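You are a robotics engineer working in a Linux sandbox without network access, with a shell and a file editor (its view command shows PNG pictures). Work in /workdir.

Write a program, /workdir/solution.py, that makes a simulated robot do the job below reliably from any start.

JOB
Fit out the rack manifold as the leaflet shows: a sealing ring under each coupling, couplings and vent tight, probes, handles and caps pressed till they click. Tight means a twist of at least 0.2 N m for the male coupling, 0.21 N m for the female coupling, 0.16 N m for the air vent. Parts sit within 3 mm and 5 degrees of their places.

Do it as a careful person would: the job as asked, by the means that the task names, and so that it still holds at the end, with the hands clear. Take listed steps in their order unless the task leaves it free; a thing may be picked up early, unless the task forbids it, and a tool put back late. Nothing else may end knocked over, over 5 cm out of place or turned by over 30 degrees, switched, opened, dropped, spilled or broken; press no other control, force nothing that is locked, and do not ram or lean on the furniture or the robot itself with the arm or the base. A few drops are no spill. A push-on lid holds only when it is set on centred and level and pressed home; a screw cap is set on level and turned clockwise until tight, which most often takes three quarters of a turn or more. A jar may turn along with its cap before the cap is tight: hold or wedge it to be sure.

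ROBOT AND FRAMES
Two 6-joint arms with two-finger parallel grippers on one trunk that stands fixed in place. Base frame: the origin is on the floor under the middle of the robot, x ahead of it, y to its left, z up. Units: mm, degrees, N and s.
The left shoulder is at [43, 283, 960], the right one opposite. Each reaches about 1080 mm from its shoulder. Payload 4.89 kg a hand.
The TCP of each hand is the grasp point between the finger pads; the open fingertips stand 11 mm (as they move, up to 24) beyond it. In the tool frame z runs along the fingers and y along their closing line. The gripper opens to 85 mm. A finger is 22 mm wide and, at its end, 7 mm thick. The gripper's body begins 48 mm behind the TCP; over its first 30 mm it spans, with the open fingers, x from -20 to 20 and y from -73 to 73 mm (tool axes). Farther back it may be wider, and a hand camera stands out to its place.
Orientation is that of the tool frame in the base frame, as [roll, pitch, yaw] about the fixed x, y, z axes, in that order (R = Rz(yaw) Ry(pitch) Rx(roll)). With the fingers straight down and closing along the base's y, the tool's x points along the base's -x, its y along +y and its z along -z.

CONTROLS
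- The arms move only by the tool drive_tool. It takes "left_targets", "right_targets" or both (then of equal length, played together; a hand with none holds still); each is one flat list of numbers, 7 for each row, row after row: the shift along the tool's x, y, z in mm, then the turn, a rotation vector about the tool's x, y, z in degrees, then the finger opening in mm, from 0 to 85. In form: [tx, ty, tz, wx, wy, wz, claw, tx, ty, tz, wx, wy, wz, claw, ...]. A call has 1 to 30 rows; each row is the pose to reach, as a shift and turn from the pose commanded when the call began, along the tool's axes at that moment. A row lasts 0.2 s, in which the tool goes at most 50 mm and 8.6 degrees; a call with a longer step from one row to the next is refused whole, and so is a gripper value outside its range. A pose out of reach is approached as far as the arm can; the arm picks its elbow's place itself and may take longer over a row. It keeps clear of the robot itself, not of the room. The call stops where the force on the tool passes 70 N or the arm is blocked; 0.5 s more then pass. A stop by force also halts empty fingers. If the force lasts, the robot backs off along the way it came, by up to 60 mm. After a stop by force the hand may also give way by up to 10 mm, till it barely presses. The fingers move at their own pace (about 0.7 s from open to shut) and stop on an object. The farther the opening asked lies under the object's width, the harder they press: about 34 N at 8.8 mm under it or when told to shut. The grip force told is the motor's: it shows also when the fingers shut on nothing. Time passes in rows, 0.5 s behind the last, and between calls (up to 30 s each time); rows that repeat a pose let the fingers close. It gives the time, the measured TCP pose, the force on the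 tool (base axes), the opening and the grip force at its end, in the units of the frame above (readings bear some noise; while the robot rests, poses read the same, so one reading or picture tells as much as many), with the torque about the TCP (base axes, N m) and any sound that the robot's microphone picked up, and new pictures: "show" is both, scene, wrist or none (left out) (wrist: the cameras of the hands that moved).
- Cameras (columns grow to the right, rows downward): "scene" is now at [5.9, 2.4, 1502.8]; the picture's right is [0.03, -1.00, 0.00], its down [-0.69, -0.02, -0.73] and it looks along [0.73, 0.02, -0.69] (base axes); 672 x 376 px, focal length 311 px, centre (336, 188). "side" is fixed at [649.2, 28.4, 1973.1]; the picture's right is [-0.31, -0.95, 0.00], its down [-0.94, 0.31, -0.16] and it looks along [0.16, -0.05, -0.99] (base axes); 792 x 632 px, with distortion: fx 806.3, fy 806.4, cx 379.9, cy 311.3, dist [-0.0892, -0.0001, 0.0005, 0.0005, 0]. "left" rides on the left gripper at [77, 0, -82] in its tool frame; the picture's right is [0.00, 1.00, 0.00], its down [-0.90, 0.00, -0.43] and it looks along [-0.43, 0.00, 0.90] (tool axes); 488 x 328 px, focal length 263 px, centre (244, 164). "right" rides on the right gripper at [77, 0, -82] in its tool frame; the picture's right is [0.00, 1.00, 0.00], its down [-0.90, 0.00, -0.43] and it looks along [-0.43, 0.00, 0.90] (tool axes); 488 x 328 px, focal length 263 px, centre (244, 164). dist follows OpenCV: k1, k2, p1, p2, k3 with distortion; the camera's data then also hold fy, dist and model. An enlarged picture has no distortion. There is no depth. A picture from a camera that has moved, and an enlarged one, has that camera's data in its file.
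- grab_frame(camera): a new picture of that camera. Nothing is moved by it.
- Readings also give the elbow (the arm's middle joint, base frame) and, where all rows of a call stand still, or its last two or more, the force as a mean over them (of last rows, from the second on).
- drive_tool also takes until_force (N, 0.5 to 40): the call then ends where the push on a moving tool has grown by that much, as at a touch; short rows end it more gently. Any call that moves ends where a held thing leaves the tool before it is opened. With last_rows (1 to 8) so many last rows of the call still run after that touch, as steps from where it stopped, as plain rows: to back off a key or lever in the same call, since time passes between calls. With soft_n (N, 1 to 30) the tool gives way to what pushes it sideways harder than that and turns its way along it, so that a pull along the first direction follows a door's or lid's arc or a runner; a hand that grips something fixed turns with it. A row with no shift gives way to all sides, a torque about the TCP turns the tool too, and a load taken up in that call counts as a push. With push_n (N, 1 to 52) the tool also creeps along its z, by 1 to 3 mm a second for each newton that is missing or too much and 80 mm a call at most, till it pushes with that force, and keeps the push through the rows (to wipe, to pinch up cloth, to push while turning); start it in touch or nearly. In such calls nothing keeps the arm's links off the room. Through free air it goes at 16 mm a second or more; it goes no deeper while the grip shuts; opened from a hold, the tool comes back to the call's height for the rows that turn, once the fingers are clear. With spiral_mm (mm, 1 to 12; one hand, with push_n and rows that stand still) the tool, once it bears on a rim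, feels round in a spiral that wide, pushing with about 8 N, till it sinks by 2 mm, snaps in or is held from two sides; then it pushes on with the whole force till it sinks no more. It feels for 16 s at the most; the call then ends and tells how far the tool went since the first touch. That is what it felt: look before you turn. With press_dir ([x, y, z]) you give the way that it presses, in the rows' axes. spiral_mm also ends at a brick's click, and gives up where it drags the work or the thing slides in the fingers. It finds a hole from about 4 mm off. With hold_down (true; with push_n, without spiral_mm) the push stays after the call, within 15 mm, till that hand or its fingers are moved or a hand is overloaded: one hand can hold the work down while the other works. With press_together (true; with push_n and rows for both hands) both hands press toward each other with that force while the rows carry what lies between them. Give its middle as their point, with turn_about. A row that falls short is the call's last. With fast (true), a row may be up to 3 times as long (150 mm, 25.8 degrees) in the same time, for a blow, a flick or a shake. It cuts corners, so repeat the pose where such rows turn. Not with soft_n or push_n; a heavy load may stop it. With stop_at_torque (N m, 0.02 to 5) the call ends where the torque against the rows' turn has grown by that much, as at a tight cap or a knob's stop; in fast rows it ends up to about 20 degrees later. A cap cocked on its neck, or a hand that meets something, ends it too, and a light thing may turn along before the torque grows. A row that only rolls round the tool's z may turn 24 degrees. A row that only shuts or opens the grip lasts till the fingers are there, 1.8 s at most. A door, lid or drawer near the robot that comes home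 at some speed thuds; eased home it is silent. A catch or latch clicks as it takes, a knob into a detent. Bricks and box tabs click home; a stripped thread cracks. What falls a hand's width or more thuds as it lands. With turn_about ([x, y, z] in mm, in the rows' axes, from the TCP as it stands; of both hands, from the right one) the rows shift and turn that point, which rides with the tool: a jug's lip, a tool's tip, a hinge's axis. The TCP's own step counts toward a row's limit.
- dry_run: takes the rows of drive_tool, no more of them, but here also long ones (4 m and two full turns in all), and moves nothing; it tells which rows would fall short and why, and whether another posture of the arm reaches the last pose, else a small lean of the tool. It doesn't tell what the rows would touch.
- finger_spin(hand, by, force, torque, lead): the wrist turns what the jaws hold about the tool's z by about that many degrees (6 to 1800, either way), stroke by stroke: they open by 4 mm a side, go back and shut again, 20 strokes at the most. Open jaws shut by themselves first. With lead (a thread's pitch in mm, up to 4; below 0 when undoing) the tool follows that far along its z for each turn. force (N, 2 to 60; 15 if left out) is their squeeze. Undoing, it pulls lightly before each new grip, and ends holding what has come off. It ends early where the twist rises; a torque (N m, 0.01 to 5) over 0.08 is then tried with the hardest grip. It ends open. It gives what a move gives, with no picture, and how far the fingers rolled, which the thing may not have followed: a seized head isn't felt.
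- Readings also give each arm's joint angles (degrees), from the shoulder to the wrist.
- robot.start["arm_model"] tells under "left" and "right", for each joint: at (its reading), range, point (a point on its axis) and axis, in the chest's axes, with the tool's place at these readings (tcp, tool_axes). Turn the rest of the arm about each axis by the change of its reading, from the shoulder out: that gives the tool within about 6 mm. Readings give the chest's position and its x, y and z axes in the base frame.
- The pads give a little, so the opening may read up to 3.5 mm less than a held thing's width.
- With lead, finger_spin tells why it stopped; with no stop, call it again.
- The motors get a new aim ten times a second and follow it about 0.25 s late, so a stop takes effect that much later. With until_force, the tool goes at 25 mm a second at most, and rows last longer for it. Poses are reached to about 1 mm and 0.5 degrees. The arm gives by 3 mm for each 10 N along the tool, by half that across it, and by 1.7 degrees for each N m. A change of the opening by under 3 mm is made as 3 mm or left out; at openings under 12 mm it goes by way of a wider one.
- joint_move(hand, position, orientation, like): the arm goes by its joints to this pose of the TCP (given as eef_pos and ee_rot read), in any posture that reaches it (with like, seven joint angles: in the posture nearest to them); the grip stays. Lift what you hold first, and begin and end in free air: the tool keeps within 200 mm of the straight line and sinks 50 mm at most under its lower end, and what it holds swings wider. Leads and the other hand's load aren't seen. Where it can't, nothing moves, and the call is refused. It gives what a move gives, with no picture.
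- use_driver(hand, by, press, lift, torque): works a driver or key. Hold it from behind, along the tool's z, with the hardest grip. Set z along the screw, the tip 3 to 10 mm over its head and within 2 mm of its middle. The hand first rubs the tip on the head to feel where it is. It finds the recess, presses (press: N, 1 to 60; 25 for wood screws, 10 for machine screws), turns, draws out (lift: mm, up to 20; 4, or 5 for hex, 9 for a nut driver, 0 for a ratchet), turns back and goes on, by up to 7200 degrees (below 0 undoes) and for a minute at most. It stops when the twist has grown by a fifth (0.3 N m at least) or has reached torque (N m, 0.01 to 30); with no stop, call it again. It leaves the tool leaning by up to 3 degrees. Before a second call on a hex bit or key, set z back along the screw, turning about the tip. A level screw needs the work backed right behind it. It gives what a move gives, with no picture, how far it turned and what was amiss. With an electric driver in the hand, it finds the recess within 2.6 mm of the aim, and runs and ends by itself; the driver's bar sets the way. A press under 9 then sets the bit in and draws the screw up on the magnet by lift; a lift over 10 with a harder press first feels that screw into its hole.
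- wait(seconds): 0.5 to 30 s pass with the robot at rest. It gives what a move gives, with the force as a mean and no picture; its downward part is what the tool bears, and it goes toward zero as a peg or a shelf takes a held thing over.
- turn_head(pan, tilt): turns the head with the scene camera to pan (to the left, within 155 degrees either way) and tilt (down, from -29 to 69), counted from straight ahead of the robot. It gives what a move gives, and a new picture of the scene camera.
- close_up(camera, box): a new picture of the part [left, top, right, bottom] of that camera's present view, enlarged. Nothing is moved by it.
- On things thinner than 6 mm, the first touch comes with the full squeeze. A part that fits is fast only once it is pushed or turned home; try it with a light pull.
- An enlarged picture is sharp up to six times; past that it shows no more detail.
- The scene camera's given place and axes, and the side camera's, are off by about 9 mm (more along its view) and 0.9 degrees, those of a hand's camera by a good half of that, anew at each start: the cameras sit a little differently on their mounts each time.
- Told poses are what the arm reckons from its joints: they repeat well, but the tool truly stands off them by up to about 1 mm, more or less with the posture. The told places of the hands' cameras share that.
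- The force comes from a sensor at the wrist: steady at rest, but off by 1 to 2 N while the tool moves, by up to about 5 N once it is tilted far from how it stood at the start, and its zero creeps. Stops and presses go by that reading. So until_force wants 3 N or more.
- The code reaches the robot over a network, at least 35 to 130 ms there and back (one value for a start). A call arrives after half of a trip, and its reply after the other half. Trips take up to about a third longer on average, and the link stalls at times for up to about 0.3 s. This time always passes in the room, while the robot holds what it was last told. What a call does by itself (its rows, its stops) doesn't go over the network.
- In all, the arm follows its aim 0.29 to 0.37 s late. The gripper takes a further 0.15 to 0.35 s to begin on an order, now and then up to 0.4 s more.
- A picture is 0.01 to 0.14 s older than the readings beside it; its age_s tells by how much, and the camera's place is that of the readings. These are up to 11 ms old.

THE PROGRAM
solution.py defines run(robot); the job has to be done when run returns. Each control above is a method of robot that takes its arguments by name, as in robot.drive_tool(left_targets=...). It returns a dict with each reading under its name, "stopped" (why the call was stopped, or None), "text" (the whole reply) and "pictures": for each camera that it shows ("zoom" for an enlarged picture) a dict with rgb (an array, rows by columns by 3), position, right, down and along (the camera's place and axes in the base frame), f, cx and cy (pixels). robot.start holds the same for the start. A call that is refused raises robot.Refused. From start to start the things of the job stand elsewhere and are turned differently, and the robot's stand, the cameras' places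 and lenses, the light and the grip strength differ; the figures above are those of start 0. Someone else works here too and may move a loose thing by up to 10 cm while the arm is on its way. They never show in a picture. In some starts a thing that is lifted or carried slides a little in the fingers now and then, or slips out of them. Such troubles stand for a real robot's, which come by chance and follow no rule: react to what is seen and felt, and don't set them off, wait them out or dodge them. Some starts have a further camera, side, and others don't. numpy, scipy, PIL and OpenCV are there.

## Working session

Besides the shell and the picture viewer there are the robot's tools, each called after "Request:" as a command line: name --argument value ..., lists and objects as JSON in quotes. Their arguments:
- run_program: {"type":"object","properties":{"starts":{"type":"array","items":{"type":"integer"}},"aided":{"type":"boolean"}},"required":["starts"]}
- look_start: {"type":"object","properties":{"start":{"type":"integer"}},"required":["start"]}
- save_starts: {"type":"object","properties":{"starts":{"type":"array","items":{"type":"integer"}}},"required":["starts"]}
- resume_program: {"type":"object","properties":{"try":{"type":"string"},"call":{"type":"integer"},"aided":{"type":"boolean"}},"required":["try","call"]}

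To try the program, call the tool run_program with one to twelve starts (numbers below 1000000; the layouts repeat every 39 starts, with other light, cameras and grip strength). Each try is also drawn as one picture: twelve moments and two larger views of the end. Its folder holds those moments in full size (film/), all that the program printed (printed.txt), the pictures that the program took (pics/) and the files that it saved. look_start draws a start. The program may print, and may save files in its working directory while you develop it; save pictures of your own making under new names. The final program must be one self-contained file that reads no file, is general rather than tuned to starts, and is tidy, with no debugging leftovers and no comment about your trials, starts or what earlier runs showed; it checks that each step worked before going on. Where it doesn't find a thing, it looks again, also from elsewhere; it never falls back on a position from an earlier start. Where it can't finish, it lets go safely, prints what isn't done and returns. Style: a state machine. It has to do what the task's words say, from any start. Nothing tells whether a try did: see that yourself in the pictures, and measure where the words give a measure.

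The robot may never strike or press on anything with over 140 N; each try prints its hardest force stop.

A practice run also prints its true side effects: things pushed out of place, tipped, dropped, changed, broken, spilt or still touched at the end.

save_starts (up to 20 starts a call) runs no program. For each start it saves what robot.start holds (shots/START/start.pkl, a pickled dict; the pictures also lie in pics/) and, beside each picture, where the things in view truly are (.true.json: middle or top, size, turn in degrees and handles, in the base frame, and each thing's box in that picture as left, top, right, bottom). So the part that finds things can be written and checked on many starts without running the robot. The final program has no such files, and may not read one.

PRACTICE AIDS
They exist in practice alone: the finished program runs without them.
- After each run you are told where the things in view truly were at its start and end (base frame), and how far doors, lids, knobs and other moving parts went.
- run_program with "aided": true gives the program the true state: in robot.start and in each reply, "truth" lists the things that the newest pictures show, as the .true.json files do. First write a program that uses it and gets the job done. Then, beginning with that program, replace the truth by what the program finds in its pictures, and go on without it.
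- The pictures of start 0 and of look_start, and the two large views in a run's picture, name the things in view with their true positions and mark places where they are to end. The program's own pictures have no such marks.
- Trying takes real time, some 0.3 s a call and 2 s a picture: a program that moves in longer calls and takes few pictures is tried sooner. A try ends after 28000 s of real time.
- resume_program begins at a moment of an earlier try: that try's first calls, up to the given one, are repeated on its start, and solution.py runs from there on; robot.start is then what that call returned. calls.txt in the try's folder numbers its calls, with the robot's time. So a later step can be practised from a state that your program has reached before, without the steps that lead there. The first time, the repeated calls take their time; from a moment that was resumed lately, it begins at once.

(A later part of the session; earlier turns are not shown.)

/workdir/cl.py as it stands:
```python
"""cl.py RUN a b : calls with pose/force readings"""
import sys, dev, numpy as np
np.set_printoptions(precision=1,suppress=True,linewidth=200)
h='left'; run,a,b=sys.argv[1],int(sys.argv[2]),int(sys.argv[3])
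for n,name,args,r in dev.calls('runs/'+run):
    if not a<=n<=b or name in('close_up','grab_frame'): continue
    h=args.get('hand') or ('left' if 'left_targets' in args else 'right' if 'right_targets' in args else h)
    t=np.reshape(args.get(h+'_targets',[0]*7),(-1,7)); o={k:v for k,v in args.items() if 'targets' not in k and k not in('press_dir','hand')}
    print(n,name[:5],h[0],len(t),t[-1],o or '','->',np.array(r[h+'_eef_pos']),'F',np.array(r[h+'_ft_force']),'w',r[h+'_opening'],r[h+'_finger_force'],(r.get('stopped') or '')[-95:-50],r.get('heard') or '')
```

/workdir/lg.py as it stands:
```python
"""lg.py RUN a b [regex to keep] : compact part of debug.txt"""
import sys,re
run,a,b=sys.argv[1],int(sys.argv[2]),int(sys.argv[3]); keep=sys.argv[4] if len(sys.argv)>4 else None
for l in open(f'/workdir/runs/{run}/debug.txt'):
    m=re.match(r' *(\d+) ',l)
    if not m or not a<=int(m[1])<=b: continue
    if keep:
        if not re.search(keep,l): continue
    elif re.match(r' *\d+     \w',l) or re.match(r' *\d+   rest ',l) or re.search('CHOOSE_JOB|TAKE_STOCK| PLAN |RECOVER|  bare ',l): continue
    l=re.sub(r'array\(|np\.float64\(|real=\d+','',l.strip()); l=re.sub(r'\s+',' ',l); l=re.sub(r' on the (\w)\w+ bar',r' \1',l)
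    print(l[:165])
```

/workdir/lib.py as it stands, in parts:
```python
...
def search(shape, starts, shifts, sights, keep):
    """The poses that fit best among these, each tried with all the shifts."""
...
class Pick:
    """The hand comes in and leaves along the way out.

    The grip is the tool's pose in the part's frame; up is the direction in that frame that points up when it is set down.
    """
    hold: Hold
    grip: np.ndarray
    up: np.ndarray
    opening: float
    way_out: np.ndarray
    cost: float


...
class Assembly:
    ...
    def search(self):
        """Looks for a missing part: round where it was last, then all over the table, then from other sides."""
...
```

```bash
cd /workdir && python3 lg.py 024_start26 735 935 | cut -c1-200; echo; python3 lg.py 024_start27 745 915 | cut -c1-200
```

```text
736 grip white probe width 17.6 of 18 force 25.6 tilt 30 cost 5.7 patch on pad [-0. -0. -1.5] miss [-0.53 -0.07 0.15]
739 in hand white probe q 0.31 near 0.41 far 0.41 shift 1.3 [-0.59 -0.19 0.36] axis [-0.62 -0.27 -1.07]
741 in hand white probe q 0.35 near 0.46 far 0.46 shift 1.2 [-0.11 -0.08 0.34] axis [-1. -0.43 -1.69]
744 lowered white probe r left 20.5 of 19.8 [0.14 0.26] F [-0.4 0.9 -0.5]
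746 lowered white probe r left 20.4 of 19.8 [0.34 0.36] F [-1.3 0.7 2.8]
747 lowered white probe r left 11.3 of 19.8 [3.74 3.06] F [0.1 0.7 0.9] it sank and bears again, or is
750 FEEL_SEAT left white probe r t=1451 
753 top white probe r proud 12.9
753 PRESS left t=1460 
755 press 15 z 885.8 [-1. -1.1 7.3]
757 press 25 z 885.6 [-1.7 -1.3 11.5]
759 press 35 z 885.3 [-2.7 -0.8 16.2]
761 press 45 z 885.3 [-1.7 -1.6 20.8]
763 press 52 z 884.0 [-4. -2.1 23.1]
768 SETBACK PRESS white probe r | the white probe r has not clicked
769 FEEL_SEAT left white probe r t=1482 
775 top white probe r proud 11.1
775 PRESS left t=1491 
777 press 15 z 881.6 [-1.5 0.6 7.6]
779 press 25 z 881.4 [-2.3 0.9 11.5]
781 press 35 z 878.3 [-0.1 -0.2 -0.2]
783 press 45 z 877.7 [-4.3 1.5 20.5]
785 press 52 z 877.5 [-4.9 1.8 24. ]
790 SETBACK PRESS white probe r | the white probe r has not clicked
791 FEEL_SEAT left white probe r t=1513 
797 top white probe r proud 4.6
797 PRESS left t=1523 
799 press 15 z 877.7 [-1.4 0.8 7.6]
801 press 25 z 877.6 [-2.4 1.3 11.2]
803 press 35 z 877.6 [-3.1 1.6 14.4]
805 press 45 z 877.4 [-4.6 2.3 21. ]
807 press 52 z 877.3 [-5.5 2.7 24.4]
812 SETBACK PRESS white probe r | the white probe r has not clicked
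813 SPOT_MANIFOLD left t=1545 
815 scene score 0.86
815 SURVEY left t=1551 
856 fixtures [('tray', [772., 367.]), -10), ('tray', [ 810., -221.]), 4), ('carton', [949., 569.]), -4), ('carton', [779., 579.]), 3), ('carton', [ 949., -470.]), 5)
856 FEEL_SEAT right white probe r t=1609 
862 top white probe r proud 4.5
863 SETBACK FEEL_SEAT white probe r | the white probe r does not sit in its place
863 SEARCH right t=1625 
912 cap end red small cap side 1 facing 0.99 ratio 0.99
912 LOCATE right white probe r t=1684 
923 ends white probe 0.88 0.25 q 0.74 0.65
923 located white probe ([823.77, 446.75, 758.86]), [ 0.23, -0.97, 0. ]), 0.74)
923 FIT left t=1701 
925 place white probe r [-0.72 -2.71 0. ] q 0.36
927 place white probe r [ -1.14 -10.53 0. ] q 0.21
929 place white probe r [ 1.05 -3.64 0. ] q 0.23
929 SETBACK FIT white probe r | the place for the white probe r is not where it was
929 SPOT_MANIFOLD left t=1710 
932 scene score 0.86
932 SURVEY left t=1717 

747 grip white probe width 17.6 of 18 force 31.1 tilt 40 cost 6.1 patch on pad [-2. -0. -1.5] miss [-0.1 0.37 -0.1 ]
750 in hand white probe q 0.15 near 0.24 far 0.23 shift 1.2 [ 0.31 -0.16 1.15] axis [ 0.25 -0.13 -0.29]
754 in hand white probe q 0.12 near 0.13 far 0.13 shift 1.0 [ 0.34 -0.23 0.8 ] axis [ 0.07 0.03 -0.08]
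758 lowered white probe r left 18.9 of 19.8 [0.51 0.46] F [ 0.9 -1.3 0.4]
760 lowered white probe r left 14.9 of 19.8 [0.11 0.46] F [3.4 0.6 0.8]
761 lowered white probe r left 8.6 of 19.8 [2.31 0.16] F [ 0.3 -0.8 1.6] it sank and bears again, or is
764 FEEL_SEAT left white probe r t=1450 
767 top white probe r proud 7.3
767 PRESS left t=1460 
769 press 15 z 880.0 [-1.1 0.5 4.4]
771 press 25 z 879.9 [-1.4 1.3 8.9]
773 press 35 z 879.6 [-2. 1.2 12.7]
775 press 45 z 878.6 [-2.3 -0.7 16.8]
777 press 52 z 878.5 [-3.2 1.5 19.3]
782 SETBACK PRESS white probe r | the white probe r has not clicked
783 FEEL_SEAT left white probe r t=1482 
786 top white probe r proud 5.6
786 PRESS left t=1489 
788 press 15 z 878.6 [-0.1 -0.2 4.7]
790 press 25 z 878.6 [-1.6 0.5 10.8]
792 press 35 z 878.5 [-2. 0.7 12.7]
794 press 45 z 878.4 [-2.8 1.2 17.3]
796 press 52 z 878.4 [-3.6 1.4 19.2]
801 SETBACK PRESS white probe r | the white probe r has not clicked
802 FEEL_SEAT left white probe r t=1511 
805 top white probe r proud 5.4
805 PRESS left t=1518 
807 press 15 z 878.4 [-1.4 0.8 6.4]
809 press 25 z 878.4 [-1.8 0.7 8.6]
811 press 35 z 878.3 [-2.5 1.5 13.2]
813 press 45 z 878.2 [-3.4 1.9 17. ]
815 press 52 z 878.1 [-3.7 2.1 19. ]
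820 SETBACK PRESS white probe r | the white probe r has not clicked
821 SPOT_MANIFOLD left t=1539 
824 scene score 0.75
824 SURVEY left t=1546 
866 fixtures [('tray', [803., 300.]), -1), ('tray', [ 774., -257.]), -2), ('carton', [949., 520.]), -4), ('carton', [ 951., -519.]), 5), ('carton', [778., 528.]), 3)
866 FEEL_SEAT right white probe r t=1603 
871 top white probe r proud 5.2
872 SETBACK FEEL_SEAT white probe r | the white probe r does not sit in its place
872 SEARCH right t=1618 
898 LOCATE left white probe r t=1649 
904 ends white probe 0.77 0.56 q 0.65 0.61
904 located white probe ([865.49, 378.9 , 758.88]), [-0.98, 0.19, 0. ]), 0.66)
904 FIT left t=1656 
906 place white probe r [ 4.55 -4.36 0. ] q 0.42
908 place white probe r [5.48 7.77 0. ] q 0.27
910 place white probe r [ 3.7 -1.94 0. ] q 0.25
910 SETBACK FIT white probe r | the place for the white probe r is not where it was
910 SPOT_MANIFOLD left t=1668 
912 scene score 0.75
912 SURVEY left t=1673 
```

```bash
cd /workdir && cat hv.py | head -20; python3 cl.py 024_start26 742 790 | cut -c1-230 | head -60; ls runs/024_start26/pics | awk -F_ '$1>=735 && $1<=935' | grep png | tr '\n' ' '
```

```text
"""hv.py RUN n n n...: pictures at these call numbers, with the in-hand model (yellow=fit) if kept"""
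from dev import *
import sys
run='runs/'+sys.argv[1]; ns=[int(a) for a in sys.argv[2:]]
K={}
with open(run+'/keep.pkl','rb') as f:
    while True:
        try: k=pickle.load(f); K[k[1]]=k
        except Exception: break
C=calls(run); fs=sorted([f for f in glob.glob(run+'/pics/*.png') if not os.path.basename(f).startswith('000')],key=lambda f:int(os.path.basename(f).split('_')[0]))
pic={}; i=0
for n,name,kw,r in C:
    if name=='start': continue
    for c in r.get('pictures',{}):
        while i<len(fs) and not fs[i].endswith(f'_{c}.png'): i+=1
        if i<len(fs): pic[n]=fs[i]; i+=1
ims=[]
for n in ns:
    m=max(k for k in pic if k<=n); im=np.array(Image.open(pic[m]).convert('RGB'))
    if m in K:
742 drive l 2 [-8.7 -0.1  5.   0.   0.   0.   9. ]  -> [783.5  72.2 863.8] F [-0.6  0.7 -0.4] w 17.6 25.4  
743 drive l 2 [ 0.1  0.   0.2  0.3  0.1 -0.   9. ]  -> [783.5  72.3 863.8] F [-0.9  1.3 -0.7] w 17.6 25.5  
744 drive l 28 [-24.2  -0.1  13.7   0.    0.    0.    9. ] {'until_force': 4} -> [783.4  72.2 858.5] F [-0.4  0.9 -0.5] w 17.6 25.6  much as was asked; the commanded pose now li 
745 drive l 5 [0. 0. 0. 0. 0. 0. 9.] {'push_n': 10} -> [783.8  72.4 858.3] F [-2.7  2.9 10.5] w 17.6 25.8  
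746 drive l 1 [ 2.6  0.  -1.5  0.   0.   0.   9. ]  -> [783.6  72.3 858.4] F [-1.3  0.7  2.8] w 17.6 25.7  
747 drive l 2 [0. 0. 0. 0. 0. 0. 9.] {'push_n': 10, 'spiral_mm': 4} -> [787.   75.  849.3] F [0.1 0.7 0.9] w 17.6 25.8  it sank and bears again, or is held from two 
748 drive l 2 [ 0.   0.   0.   0.   0.   0.  27.6]  -> [787.   75.  849.3] F [-0.4  1.   0.1] w 27.5 0.0  
749 drive l 2 [ 7.  -0.  -3.9  0.   0.   0.  27.6]  -> [786.8  74.9 856.9] F [-0.5  0.8 -0.9] w 27.5 0.0  
750 drive l 3 [ 31.   -0.1 -17.2   0.    0.    0.   27.6]  -> [787.2  75.  892.7] F [-0.5  0.9 -1. ] w 27.5 0.0  
751 drive l 20 [ 22.5   0.6  15.5 -29.2 -56.   49.4   0. ]  -> [772.3  55.6 904.6] F [0.3 0.1 0. ] w 0.0 30.1  
752 drive l 2 [0. 0. 8. 0. 0. 0. 0.]  -> [772.3  55.5 897. ] F [ 0.1 -0.1 -0.1] w 0.0 29.6  
753 drive l 30 [ 0.   0.  35.7  0.   0.   0.   0. ] {'until_force': 4} -> [772.7  55.5 886. ] F [ 0.3 -0.1  0.5] w 0.0 29.2  much as was asked; the commanded pose now li 
754 drive l 6 [0. 0. 0. 0. 0. 0. 0.] {'push_n': 15} -> [772.8  55.  885.7] F [-1.6  0.1 14.6] w 0.0 29.6  
755 drive l 1 [ 0.   0.  -4.5  0.   0.   0.   0. ]  -> [772.7  55.2 885.8] F [-1.  -1.1  7.3] w 0.0 29.6  
756 drive l 6 [0. 0. 0. 0. 0. 0. 0.] {'push_n': 25} -> [773.1  54.8 885.6] F [-2.  -0.4 25.5] w 0.0 26.8  
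757 drive l 1 [ 0.   0.  -7.5  0.   0.   0.   0. ]  -> [773.1  54.9 885.6] F [-1.7 -1.3 11.5] w 0.0 29.8  
758 drive l 6 [0. 0. 0. 0. 0. 0. 0.] {'push_n': 35} -> [773.5  54.  885.4] F [-3.1 -1.8 34.1] w 0.0 26.7  
759 drive l 1 [  0.    0.  -10.5   0.    0.    0.    0. ]  -> [772.9  54.4 885.3] F [-2.7 -0.8 16.2] w 0.0 29.9  
760 drive l 6 [0. 0. 0. 0. 0. 0. 0.] {'push_n': 45} -> [773.8  53.1 885.1] F [-5.1 -1.8 44.1] w 0.0 27.1  
761 drive l 1 [  0.    0.  -13.5   0.    0.    0.    0. ]  -> [772.8  54.3 885.3] F [-1.7 -1.6 20.8] w 0.0 29.8  
762 drive l 6 [0. 0. 0. 0. 0. 0. 0.] {'push_n': 52} -> [773.7  52.6 884.5] F [-5.9 -2.8 51.5] w 0.0 26.6  
763 drive l 1 [  0.    0.  -15.6   0.    0.    0.    0. ]  -> [772.5  53.4 884. ] F [-4.  -2.1 23.1] w 0.0 26.5  
764 drive l 2 [ 0.  0. -6.  0.  0.  0.  0.]  -> [772.   54.1 884.2] F [-2.2 -2.1 12.5] w 0.0 26.5  
765 wait l 1 [0 0 0 0 0 0 0] {'seconds': 0.5} -> [771.9  54.2 884.2] F [-2.9 -1.9 12.4] w 0.0 27.2  
766 drive l 2 [-1.8 -1.6 -6.3  0.   0.   0.   0. ]  -> [773.7  53.7 884. ] F [-0.8  0.3  2.9] w 0.0 30.4  
767 wait l 1 [0 0 0 0 0 0 0] {'seconds': 0.5} -> [773.7  53.6 884. ] F [-0.6  0.4  2.7] w 0.0 30.4  
768 drive l 2 [ 0.  -1.  -6.5  0.   0.   0.   0. ]  -> [774.7  52.6 890.2] F [ 0.1  0.4 -0.5] w 0.0 30.1  
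769 drive l 10 [  0.   0. -50.   0.   0.   0.   0.] {'until_force': 12} -> [774.2  52.9 939.9] F [ 0.1 -0.1 -0.9] w 0.0 28.9  
770 drive l 4 [ 1.3  2.8 35.6  0.   0.   0.   0. ]  -> [772.6  55.7 904.4] F [ 0.1  0.  -0.4] w 0.0 30.0  
771 drive l 2 [0. 0. 8. 0. 0. 0. 0.]  -> [772.7  55.9 896.7] F [0.2 0.2 0.3] w 0.0 29.5  
772 drive l 2 [ 0.1 -0.3 -0.1  0.1 -0.  -0.1  0. ]  -> [772.8  55.9 896.8] F [0.3 0.2 0.2] w 0.0 30.1  
773 drive l 2 [ 0.2 -0.3 -0.1  0.1 -0.  -0.1  0. ]  -> [772.8  54.5 896.9] F [ 0.5  0.3 -0.2] w 0.0 30.0  
774 drive l 2 [ 0.2  0.4  0.   0.1 -0.  -0.1  0. ]  -> [772.9  55.7 896.7] F [ 0.1 -0.1  0.2] w 0.0 29.5  
775 drive l 30 [-0.3  0.2 35.8 -0.1  0.1  0.1  0. ] {'until_force': 4} -> [772.9  55.5 884.2] F [-0.1  0.   0.3] w 0.0 29.3  much as was asked; the commanded pose now li 
776 drive l 6 [0. 0. 0. 0. 0. 0. 0.] {'push_n': 15} -> [773.2  55.4 881.5] F [-2.9  1.2 14.6] w 0.0 27.0  
777 drive l 1 [-0.  -0.  -4.5  0.   0.   0.   0. ]  -> [773.2  55.4 881.6] F [-1.5  0.6  7.6] w 0.0 26.9  
778 drive l 6 [0. 0. 0. 0. 0. 0. 0.] {'push_n': 25} -> [773.1  55.3 881.4] F [-5.3  2.1 24. ] w 0.0 27.0  
779 drive l 1 [-0.  -0.  -7.5  0.   0.   0.   0. ]  -> [773.1  55.2 881.4] F [-2.3  0.9 11.5] w 0.0 26.5  
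780 drive l 6 [0. 0. 0. 0. 0. 0. 0.] {'push_n': 35} -> [772.9  55.  881.3] F [-7.6  2.9 34.9] w 0.0 26.7  
781 drive l 1 [ -0.   -0.  -10.5   0.    0.    0.    0. ]  -> [773.   55.3 878.3] F [-0.1 -0.2 -0.2] w 0.0 30.1 imit at 70 N (the readings are from after the 
782 drive l 6 [0. 0. 0. 0. 0. 0. 0.] {'push_n': 45} -> [773.2  55.2 877.6] F [-10.2   4.1  44.3] w 0.0 26.7  
783 drive l 1 [  0.    0.  -13.5   0.    0.    0.    0. ]  -> [773.2  55.2 877.7] F [-4.3  1.5 20.5] w 0.0 26.4  
784 drive l 6 [0. 0. 0. 0. 0. 0. 0.] {'push_n': 52} -> [773.   54.9 877.5] F [-11.9   4.7  51.6] w 0.0 27.0  
785 drive l 1 [  0.    0.  -15.6   0.    0.    0.    0. ]  -> [773.1  54.9 877.5] F [-4.9  1.8 24. ] w 0.0 26.8  
786 drive l 2 [ 0.  0. -6.  0.  0.  0.  0.]  -> [773.1  54.9 877.5] F [-2.8  0.8 13.2] w 0.0 26.7  
787 wait l 1 [0 0 0 0 0 0 0] {'seconds': 0.5} -> [773.1  54.9 877.5] F [-2.6  0.8 13.2] w 0.0 26.5  
788 drive l 2 [ 0.1  0.  -6.   0.   0.   0.   0. ]  -> [773.2  54.9 877.6] F [-0.1 -0.2  2.6] w 0.0 29.3  
789 wait l 1 [0 0 0 0 0 0 0] {'seconds': 0.5} -> [773.2  54.9 877.6] F [-0.1 -0.2  2.6] w 0.0 29.8  
790 drive l 2 [ 0.2  0.  -5.9  0.   0.   0.   0. ]  -> [773.1  55.  882.5] F [ 0.3  0.2 -0.5] w 0.0 30.2  
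735_zoom.png 737_zoom.png 745_zoom.png 748_zoom.png 777_left.png 778_zoom.png 782_left.png 783_zoom.png 785_zoom.png 787_zoom.png 796_zoom.png 798_zoom.png 874_zoom.png 877_zoom.png 879_zoom.png 881_zoom.png 883_zoom.png 885_zoom.png 887_zoom.png 889_zoom.png 891_zoom.png 893_zoom.png 895_zoom.png 899_zoom.png 901_zoom.png 903_zoom.png 905_zoom.png 907_zoom.png 909_zoom.png 912_zoom.png 914_zoom.png 916_zoom.png 928_left.png 930_left.png 932_left.png 933_zoom.png 935_left.png 
```

```bash
cd /workdir && cat src/h_arm.py | sed -n 1,345p
```

```text
# ---------------------------------------------------------------------------
# The robot's arms and cameras
# ---------------------------------------------------------------------------

class Setback(Exception):
    """A step did not work out; the state machine decides how to go on."""


class Upset(Setback):
    """A setback which shows that the table is not as it was surveyed."""


class Link:
    """Passes calls to the robot and keeps its newest readings."""

    def __init__(self, robot):
        self.robot = robot
        self.readings = dict(robot.start)
        self.sounds = []

    def call(self, control, **arguments):
        try:
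            reply = getattr(self.robot, control)(**arguments)
        except self.robot.Refused as refusal:
            raise Setback(f"{control} was refused: {refusal}") from None
        self.readings.update(reply)
        if reply.get("heard"):
            self.sounds.append(str(reply["heard"]))
            if DEBUG: log('  heard', reply["heard"])
        return reply


class Camera:
    def __init__(self, link, name):
        self.link, self.name = link, name
        self.mount = np.eye(4)
        self.whole = View(link.robot.start["pictures"][name])
        self.balance = colour_balance(self.whole.rgb)

    def told(self):
        return self.whole.told

    def develop(self, picture):
        return View(picture, self.mount, self.balance)

    def outlook(self, told=None):
        """The camera's whole field as it stands now, without taking a picture."""
        view = copy.copy(self.whole)
        view.told, view.mount = self.told() if told is None else told, self.mount
        return view

    def picture(self):
        return self.develop(self.link.call("grab_frame", camera=self.name)["pictures"][self.name])

    def close_up(self, point, height):
        """An enlarged picture that covers this many mm round the point."""
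        view = self.outlook()
        share = np.clip(height * view.scale(point) / view.size[1], 1 / 6, 1.0)
        if share > 0.9:
            return self.picture()
        half = view.size * share / 2
        centre = np.clip(view.project(point) + 0.5, half, view.size - half)
        box = np.clip(np.r_[centre - half, centre + half], 0, np.r_[view.size, view.size])
        reply = self.link.call("close_up", camera=self.name, box=box.tolist())
        return self.develop(reply["pictures"]["zoom"])


class HandCamera(Camera):
    def __init__(self, link, arm):
        super().__init__(link, arm.name)
        self.arm = arm
        self.in_tool = inverse(arm.pose) @ self.whole.told

    def told(self):
        return self.arm.pose @ self.in_tool

    def develop(self, picture):
        view, opening = super().develop(picture), round(min(self.arm.opening, 85))
        view.told = self.arm.corrected(view.told @ inverse(self.in_tool)) @ self.in_tool
        tool = view.told @ inverse(self.in_tool)
        view.gripper = [Thing("hand", shape, tool) for shape in (finger_shape(opening), link_shape(opening))]
        if self.arm.load:
            view.gripper.append(Thing("load", self.arm.load.shape, tool @ self.arm.load.pose))
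        return view


class Arm:
    """The aim is the commanded pose. The arm's own reckoning is corrected by an offset and, for each span, a height."""

    ROW_MM, ROW_DEGREES, ROWS = 46.0, 8.2, 30
    GIVE = 0.3

    def __init__(self, link, name, world):
        self.link, self.name, self.world = link, name, world
        self.load, self.grip_width, self.lead = None, 0.0, 0.0
        self.offset, self.heights = np.zeros(2), {}
        self.sign = 1.0 if name == "left" else -1.0
        self.model = Kinematics(link.readings["arm_model"][name], np.array(link.readings["chest position"]))
        self.base = self.model.base * self.model.mirror
        self.aim, self.claw = self.pose, min(self.opening, 85.0)
        self.camera = HandCamera(link, self)

    def reading(self, what):
        return np.array(self.link.readings[f"{self.name}_{what}"], float)

    @property
    def pose(self):
        rotation = Rotation.from_euler("xyz", self.reading("ee_rot"), degrees=True)
        return self.corrected(pose(self.reading("eef_pos"), rotation.as_matrix()))

    def span(self, point):
        return norm((point - self.base)[..., :2])

    def corrected(self, T, sign=1.0):
        """A pose of the arm's own reckoning in the common frame, or with the other sign the reverse."""
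        height = np.interp(self.span(T[:3, 3]), *zip(*sorted(self.heights.items()))) if self.heights else 0.0
        return shifted(T, sign * np.r_[self.offset, height])

    def correct(self, point, shift):
        """Learns that the hand stands this much off its reckoning at this point."""
        told = self.corrected(self.aim, -1)
        self.offset = self.offset + shift[:2]
        self.heights[self.span(point)] = self.corrected(pose(point))[2, 3] - point[2] + shift[2]
        self.aim = self.corrected(told)

    @property
    def opening(self):
        return float(self.reading("opening"))

    @property
    def force(self):
        return self.reading("ft_force")

    def act(self, control, **arguments):
        """A control that moves the hand by itself."""
        reply = self.link.call(control, hand=self.name, **arguments)
        self.aim, self.claw = self.pose, min(self.opening, 85.0)
        return reply

    def astray(self):
        """Whether the hand's position, and whether its turn, differ from the aim by more than the arm gives."""
        miss, give = untwist(inverse(self.aim) @ self.pose), self.GIVE * max(norm(self.force) - 3, 0)
        return norm(miss[:3]) > 2.0 + give + self.lead, norm(miss[3:]) > 1.0 + give

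    def drive(self, poses, claw=None, **options):
        """Plays these poses as rows; returns why they were stopped, or None."""
        self.claw = self.claw if claw is None else float(np.clip(claw, 0, 85))
        poses = list(poses)
        while True:
            rows = [untwist(inverse(self.corrected(self.aim, -1)) @ self.corrected(p, -1)) for p in poses[:self.ROWS]]
            count = next((k for k, row in enumerate(rows) if k and norm(row[3:]) > 150), len(rows))
            targets = np.c_[rows[:count], np.full(count, self.claw)].ravel().tolist()
            stop = self.link.call("drive_tool", **{f"{self.name}_targets": targets}, **options)["stopped"]
            self.aim, poses = poses[count - 1], poses[count:]
            self.lead *= norm(rows[count - 1][:3]) < 12
            if stop or "push_n" in options:
                self.aim = self.pose if stop else pose(self.pose[:3, 3] - self.GIVE * options["push_n"] * EZ, self.aim[:3, :3])
                return stop
            if any(self.astray()):
                self.rest()
                goal, (shifted_off, turned_off) = self.aim, self.astray()
                self.aim = pose((self.pose if shifted_off else goal)[:3, 3], (self.pose if turned_off else goal)[:3, :3])
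                if len(self.rows_to(self.aim, goal, 15.0)) > 1:
                    return "it fell short of its goal"
            if not poses:
                return None
            poses = self.rows_to(self.aim, poses[0]) + poses[1:]

    def play(self, rows, claw=None):
        """Rows through free air, until the hand rests at the last of them."""
        goal = rows[-1]
        for _ in range(3):
            stop = self.drive(rows + [goal], claw)
            if stop:
                raise (Upset if "force" in stop or "blocked" in stop else Setback)(f"the {self.name} arm was stopped: {stop}")
            if np.allclose(self.aim, goal):
                return
            rows = self.rows_to(self.aim, goal)
        raise Setback(f"the {self.name} arm does not reach its goal")

    def push(self, force, rows=5, **options):
        """Presses straight down with this force, then eases off; returns why it was stopped, or None."""
        stop = self.drive([self.aim] * rows, push_n=force, press_dir=(-self.aim[2, :3]).tolist(), **options)
        if not stop:
            self.drive([shifted(self.aim, self.GIVE * force * EZ)])
        return stop

    def rows_to(self, start, goal, step=ROW_MM):
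        change = untwist(inverse(start) @ goal)
        count = math.ceil(max(norm(change[:3]) / step, norm(change[3:]) / self.ROW_DEGREES, 1) - 0.01)
        return [start @ twist(change * k / count) for k in range(1, count + 1)]

    def rows_through(self, goals, step=ROW_MM):
        rows = [self.aim]
        for goal in goals:
            rows += self.rows_to(rows[-1], goal, step)
        return rows[1:]

    def glide(self, *goals, claw=None, step=ROW_MM):
        self.play(self.rows_through(goals, step), claw)

    def swing(self, start, goal):
        """Poses from start to goal with the joints moving evenly."""
        first, last = self.model.solve(start)[0], self.model.solve(goal)[0]
        change = untwist(inverse(start) @ goal)
        count = math.ceil(max(norm(change[:3]) / self.ROW_MM, norm(change[3:]) / self.ROW_DEGREES, 1))
        while True:
            rows = [self.model.forward(first + (last - first) * k / count) for k in range(count + 1)]
            steps = np.array([untwist(inverse(a) @ b) for a, b in zip(rows, rows[1:])])
            excess = max(norm(steps[:, :3]).max() / self.ROW_MM, norm(steps[:, 3:]).max() / self.ROW_DEGREES)
            if excess <= 1:
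                return rows[1:]
            count = max(count + 1, int(count * excess))

    def settle(self, goal):
        """Goes to the goal and works the arm's slack out as far as it can, by giving the aim a lead."""
        if norm(self.aim[:3, 3] - goal[:3, 3]) > 0.01:
            self.glide(goal)
        for _ in range(3):
            miss = untwist(inverse(self.pose) @ goal)
            if norm(miss[:3]) > 0.5 or norm(miss[3:]) > 0.5:
                self.lead += 0.5 * norm(miss[:3])
                self.play([self.aim @ twist(0.5 * miss)])

    def feel(self, goal, force, step=4.0):
        """Goes toward the goal until it touches something; tells whether it did."""
        start = self.aim
        stop = self.drive(self.rows_to(start, goal, step), until_force=force)
        if stop and "force" not in stop:
            raise Setback(f"the {self.name} arm was stopped: {stop}")
        if stop and "row's line" in stop:
            way = goal[:3, 3] - start[:3, 3]
            self.aim = blend(start, goal, (self.pose[:3, 3] - start[:3, 3]) @ way / (way @ way))
        return bool(stop)

    def rise(self, height, step=25.0, claw=None):
        """Goes straight up, or up and inward where the arm's reach ends."""
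        self.glide(self.within_reach(shifted(self.aim, height * EZ), 3), claw=claw, step=step)

    def within_reach(self, T, spare=15.0):
        """The pose drawn toward the arm's base until the arm reaches it."""
        poses = shifted(T, np.outer(np.arange(0, 300, 3.0), unit((self.base - T[:3, 3]) * (1, 1, 0))))
        return poses[self.model.reaches(poses, spare).argmax()]

    def set_claw(self, opening):
        self.drive([self.aim] * 2, opening)
        return self.opening

    def rest(self):
        self.link.call("wait", seconds=0.5)

    def room(self, poses, opening, things, load=None, spacing=14.0, fingers=True, table=True):
        """The least distance of the arm, its hand and a load from the table and the things, for each pose."""
        shapes = [hand_shape(), link_shape(round(opening))] + [finger_shape(round(opening))] * fingers
        points = [shape.skin(spacing) for shape in shapes] + ([apply(load.pose, load.shape.skin(spacing / 2))] if load else [])
        placed = carried(poses, np.vstack(points))
        joints = self.model.solve(poses)[2]
        along = np.array([(1, 0, 0, 0), (0, 1, 0, 0), (0, 0, 1, 0), (0, 0, 0.8, 0.2), (0, 0, 0.6, 0.4), (0, 0, 0.3, 0.7)])
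        links = self.world.clearance(along @ joints, things, 95.0) - 68
        hand = (self.world.clearance if table else self.world.gaps)(placed, things)
        return np.minimum(hand.min(-1), links.min(-1))

    def lifted(self, T):
        """Poses within reach over this one, from the lowest up."""
        inward = unit((self.base - T[:3, 3]) * (1, 1, 0))
        for height in (0, 50, 100, 170, 260):
            options = [shifted(T, height * EZ + back * inward) for back in (0, 30, 70, 130) if back <= height]
            yield from itertools.islice((option for option in options if self.model.reaches(option, 4)), 1)

    def route(self, start, goal, opening):
        """Rows from start to goal that keep clear of everything, or None."""
        things = self.world.known()
        room = lambda rows: self.room(rows, opening, things, self.load, 22.0).min()
        ends = []
        for T in (start, goal):
            least = min(room([T]) - 1.5, 4.0)
            ends.append([top for top in self.lifted(T) if room(self.rows_to(T, top, 8.0)) > least] or [T])
        for a, b in sorted(itertools.product(*ends), key=lambda ab: ab[0][2, 3] + ab[1][2, 3]):
            rows = self.swing(a, b)
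            halves = [blend(p, q, 0.5) for p, q in zip([a] + rows, rows)]
            needed = 18.0 if len(rows) > 3 else min(18.0, room([a, b]) - 2)
            if self.model.reaches(np.array(rows), 2).all() and room(rows + halves) > needed:
                up = self.rows_to(start, a) + [a] if norm(a[:3, 3] - start[:3, 3]) > 1 else []
                down = [b] + self.rows_to(b, goal) if norm(b[:3, 3] - goal[:3, 3]) > 1 else []
                return up + rows + down
        return None

    def travel(self, goal, claw=None):
        """Goes to a free pose by a way that touches nothing."""
        opening = max(self.opening, claw or 0.0)
        rows = self.route(self.aim, goal, opening)
        if rows is None:
            home = fingers_down((520, 300 * self.sign, self.world.level + 300))
            legs = self.route(self.aim, home, opening), self.route(home, goal, opening)
            if None in legs:
                raise Setback(f"no free way for the {self.name} arm")
            rows = legs[0] + legs[1]
        self.play(rows + [goal] * 2, claw)

    def park(self):
        goal = fingers_down((400, 600 * self.sign, self.world.level + 270))
        if norm(self.pose[:3, 3] - goal[:3, 3]) > 20:
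            self.travel(goal, None if self.load else 85)

    def effort(self, poses, start=None):
        """Roughly the seconds that it takes to get to these poses."""
        start = self.aim if start is None else start
        turned = abs(self.model.solve(poses)[0] - self.model.solve(start)[0]).max(-1)
        return np.maximum(turned / 40, norm(np.asarray(poses)[..., :3, 3] - start[:3, 3]) / 230)

    def vantage(self, point, distance, apart_from=(), ignoring=()):
        """A pose from which the camera looks down at the point, well apart from the given eyes."""
        camera = self.camera.in_tool @ self.camera.mount
        out = unit((point - self.base) * (1, 1, 0))
        leans = [turn(np.cross(out, EZ), a) @ turn(out, b) for a, b in
                 ((0, 0), (-12, 0), (12, 0), (25, 0), (38, 0), (0, 18), (0, -18), (25, 18), (25, -18))]
        turns = np.array([lean @ frame(-EZ, heading(yaw)) for lean in leans for yaw in range(0, 360, 30)])
        aims = unit([(u, v, 1) for u in (-0.3, 0, 0.3) for v in (-0.25, -0.05)])
        rays = np.einsum("nij,aj->nai", turns @ camera[:3, :3], aims).reshape(-1, 3)
        poses = np.tile(np.eye(4), (len(rays), 1, 1))
        poses[:, :3, :3] = np.repeat(turns, len(aims), 0)
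        poses[:, :3, 3] = point - rays * distance - poses[:, :3, :3] @ camera[:3, 3]
        cost = (np.degrees(np.arccos(-rays[:, 2])) / 16) ** 2 + self.effort(poses)
        for eye in apart_from:
            cost += (np.maximum(32 - np.degrees(np.arccos((rays @ unit(point - eye)).clip(-1, 1))), 0) / 4) ** 2
        things = self.world.known(*ignoring)
        lines = point - rays[:, None] * np.arange(15, 130, 8.0)[:, None]
        cost += 0.5 * np.maximum(16 - self.world.gaps(lines, things).min(1), 0)
        for k in np.argsort(np.where(self.model.reaches(poses, 12), cost, np.inf))[:60]:
            if self.model.reaches(poses[k], 12) and self.room([poses[k]], 85, self.world.known(), self.load, 22.0) > 12:
                return poses[k]
        raise Setback(f"the {self.name} arm finds no place to look from")

    def look(self, point, distance, height, apart_from=(), ignoring=()):
        """Goes and takes a picture that covers this many mm round the point."""
        goal = self.vantage(point, distance, apart_from, ignoring)
        self.travel(goal, None if self.load else 85)
        return self.camera.close_up(point, height)
```

```bash
cd /workdir && python3 hv.py 024_start26 733 739 741 925 927 929 && cp pics/m1.png pics/m2.png && python3 hv.py 024_start27 744 750 754 906 908 910; python3 lg.py 024_start26 715 736 | cut -c1-160;  python3 lg.py 024_start27 725 747 | cut -c1-160
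```

```text
715 top brass air vent r proud 0.8
716 LOCATE right white probe r t=1384 
726 ends white probe 0.78 0.26 q 0.75 0.69
726 located white probe ([914.29, 151.49, 748.85]), [-0.24, 0.97, -0. ]), 0.72)
726 FIT left t=1403 
728 place white probe r [ 0.03 -0.65 0. ] q 0.93
730 pre-grasp white probe q 0.70 seen 1.00 moved 0.4 turn 1.9
736 grip white probe width 17.6 of 18 force 25.6 tilt 30 cost 5.7 patch on pad [-0. -0. -1.5] miss [-0.53 -0.07 0.15]
725 top brass air vent r proud 0.5
726 LOCATE right white probe r t=1388 
737 ends white probe 0.76 0.21 q 0.57 0.54
737 located white probe ([675.04, 298.53, 748.88]), [ 0.15, -0.99, -0. ]), 0.57)
737 FIT left t=1405 
739 place white probe r [-0.38 0.71 0. ] q 0.81
741 pre-grasp white probe q 0.68 seen 1.00 moved 0.2 turn 0.9
747 grip white probe width 17.6 of 18 force 31.1 tilt 40 cost 6.1 patch on pad [-2. -0. -1.5] miss [-0.1 0.37 -0.1 ]
```

View /workdir/pics/m2.png

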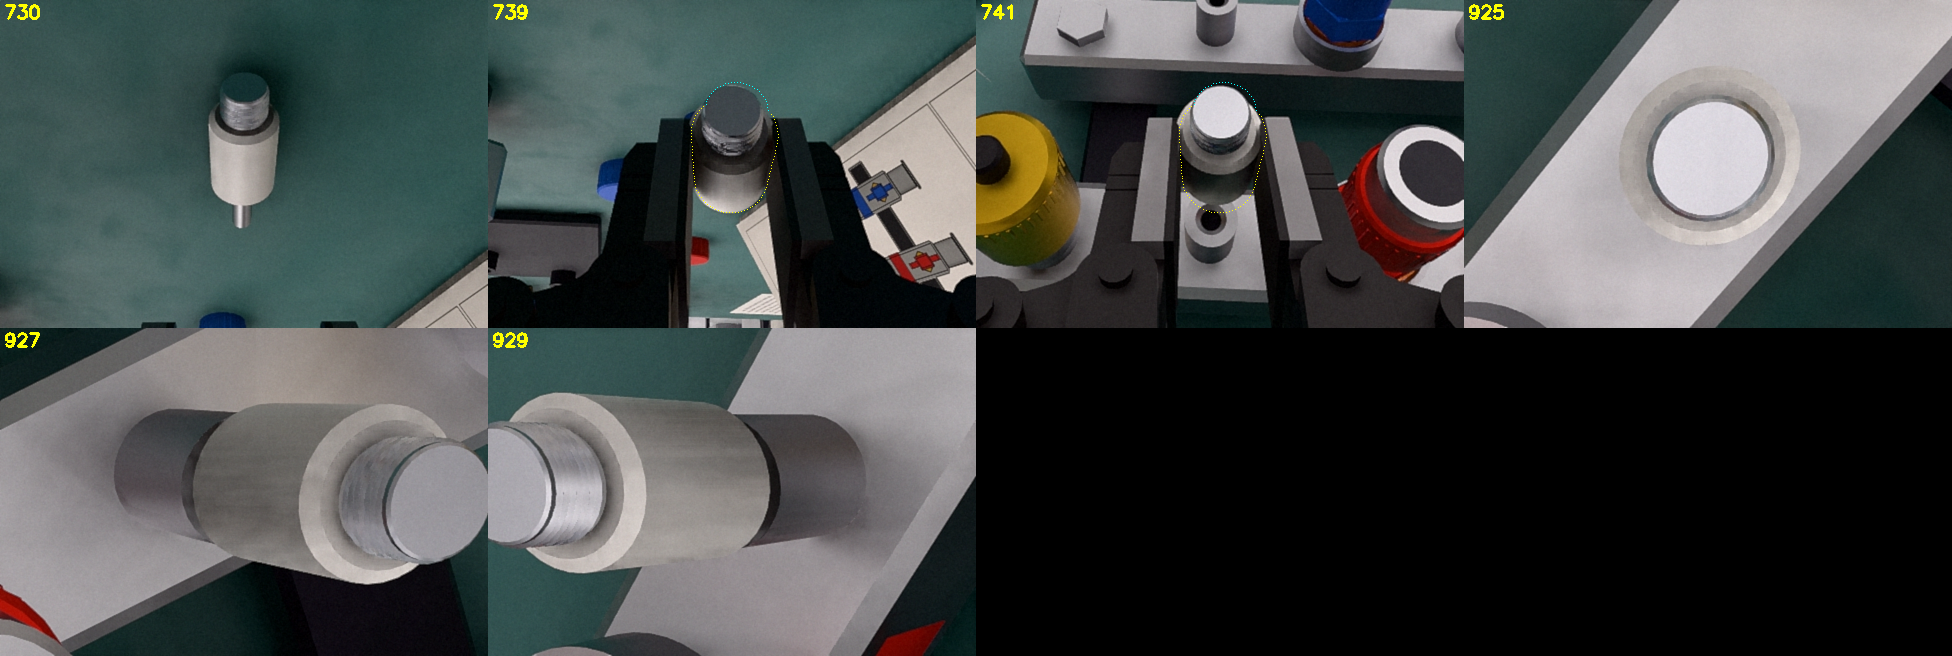

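View /workdir/pics/m1.png

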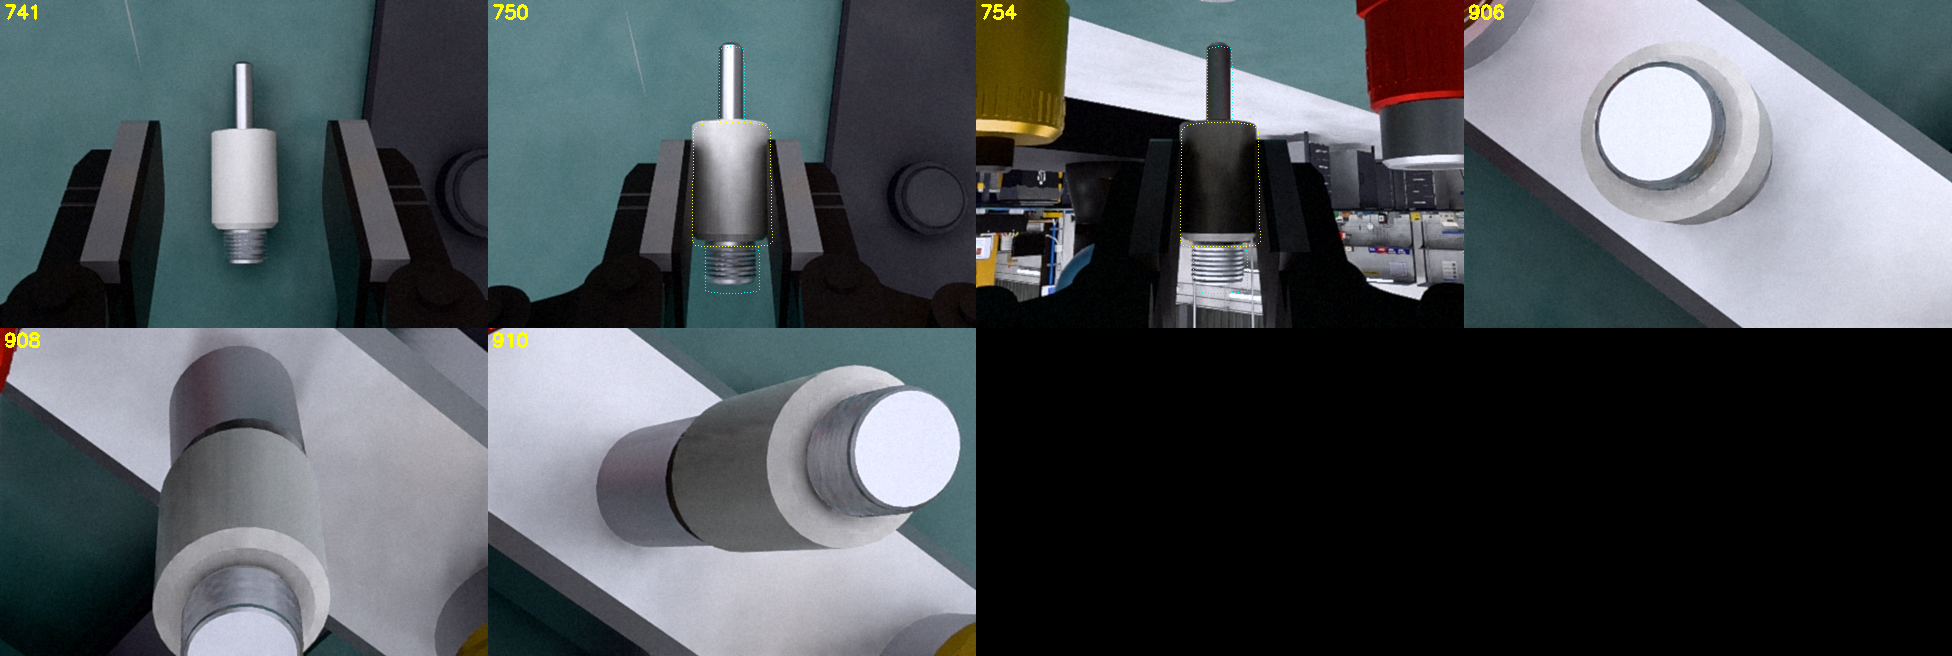

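```bash
cd /workdir && cat > pr.py <<'E'
"""pr.py RUN...: one line per probe fitting"""
import sys,re,glob
for run in sys.argv[1:]:
  for f in sorted(glob.glob(f'runs/{run}_start*/debug.txt'),key=lambda s:int(re.search(r'start(\d+)',s)[1])):
    cur=None; out=[]
    for l in open(f):
        l=re.sub(r'\s+',' ',l.strip())
        if m:=re.search(r'^(\d+) grip white probe .*tilt (\d+).*pad \[ ?(\S+) +\S+ +(\S+?) ?\]',l):
            cur=[re.search(r'start(\d+)',f)[1]+'@'+m[1],'t'+m[2]]; out.append(cur)
        elif cur is None: continue
        elif re.search(r'grip (?!white)',l): cur=None
        elif m:=re.search(r'lowered white probe \w left (\S+) of \S+ \[(.*?)\]',l): cur.append('L%s(%s)%s'%(m[1],','.join('%.1f'%float(v) for v in m[2].split()),'s' if 'sank' in l else ''))
        elif m:=re.search(r'top white.*proud (\S+)',l): cur.append('P'+m[1])
        elif m:=re.search(r' press (\d+) z',l): cur.append(m[1])
        elif 'heard' in l: cur.append('*' if 'snap' in l else '?')
        elif 'set down' in l: cur.append('down')
    for c in out: print(' '.join(c)[:190])
E
python3 pr.py 023 024
```

```text
4@830 t30 P6.5 * 15 P0.6
4@900 t10 down
4@924 t30 P5.8 15 * 25 P0.3
5@769 t10 down
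5@793 t40 P11.0 15 25 35 45 52 P8.3 15 25 35 45 * 52 P-0.2
5@857 t12 down
5@885 t30 P6.2 15 * 25 P-0.1
6@820 t30 P5.1 15 * 25 P-0.2
6@866 t40 P8.8 15 * 25 P-0.4
7@778 t5 down
7@805 t50 P14.0 15 25 35 * 45 P-0.2
7@856 t30 P12.6 15 * 25 P-0.4
10@760 t0 down
10@786 t30 P5.6 15 * 25 P-0.1
10@835 t0 down
10@858 t60 P6.4 15 * 25 P-0.3
12@732 t30 P6.5 15 * 25 P-0.0
12@780 t30 P8.8 15 25 * 35 P-0.0
14@840 t7 down
14@866 t40 P5.7 15 * 25 P-0.4
14@922 t50 P4.8 15 * 25 P-0.3
15@727 t0 down
15@750 t0 down
15@775 t60 P6.3 15 * 25 P-0.2
15@823 t30 P10.2 15 25 * 35 P-0.1
17@815 t20 down
17@838 t30 P4.5 15 * 25 P-0.0
17@887 t30 P9.8 15 * 25 P-0.1
18@871 t60 P8.1 15 * 25 P0.2
18@915 t1 down
18@940 t30 P11.4 15 * 25 P-0.3
19@1016 t0 down
19@1047 t60 P5.9 15 * 25 P-0.3
19@1097 t0 down
19@1125 t30 P12.0 15 * 25 P0.0
20@872 t50 P6.8 15 * 25 P-0.1
20@920 t2 down
20@954 t30 P6.4 15 25 35 * 45 P-0.1
22@686 t40 P4.9 * 15 P-0.0
22@737 t30 P12.8 15 * 25 P-0.0
24@935 t30 P13.0 15 * 25 P-0.2
24@977 t10 down
24@1000 t30 P6.3 15 * 25 P-0.2
26@736 t30 P12.9 15 25 35 45 52 P11.1 15 25 35 45 52 P4.6 15 25 35 45 52 P4.5
26@1113 t30 *
26@1192 t0 down
26@1668 t40 P6.4 * 15 P0.8
27@747 t40 P7.3 15 25 35 45 52 P5.6 15 25 35 45 52 P5.4 15 25 35 45 52 P5.2
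27@1097 t40 * P0.0 P0.0
28@675 t40 P6.8 15 25 * 35 P-0.1
28@722 t30 P6.6 15 * 25 P-0.1
29@780 t30 P5.9 15 25 * 35 P-0.2
29@828 t50 P10.3 15 * 25 P-0.3
31@874 t10 down
31@906 t60 P9.1 15 * 25 P-0.4
31@959 t30 P6.0 15 * 25 P0.2
32@931 t0 down
32@958 t60 P12.5 15 * 25 P-0.2
32@999 t30 P5.5 * 15 P0.9
33@737 t0 down
33@769 t60 P12.6 15 * 25 P-0.2
33@826 t30 P12.2 15 * 25 P-0.1
34@777 t0 down
34@808 t60 P6.1 15 * 25 P-0.1
34@860 t0 down
34@886 t30 P6.5 15 * 25 P-0.1
36@730 t10 down
36@753 t30 P8.2 15 25 * 35 P-0.0
36@804 t8 down
36@830 t30 P5.5 15 * 25 P-0.1
38@763 t60 P12.2 15 * 25 P-0.1
38@808 t30 P5.9 15 * 25 P-0.4
```

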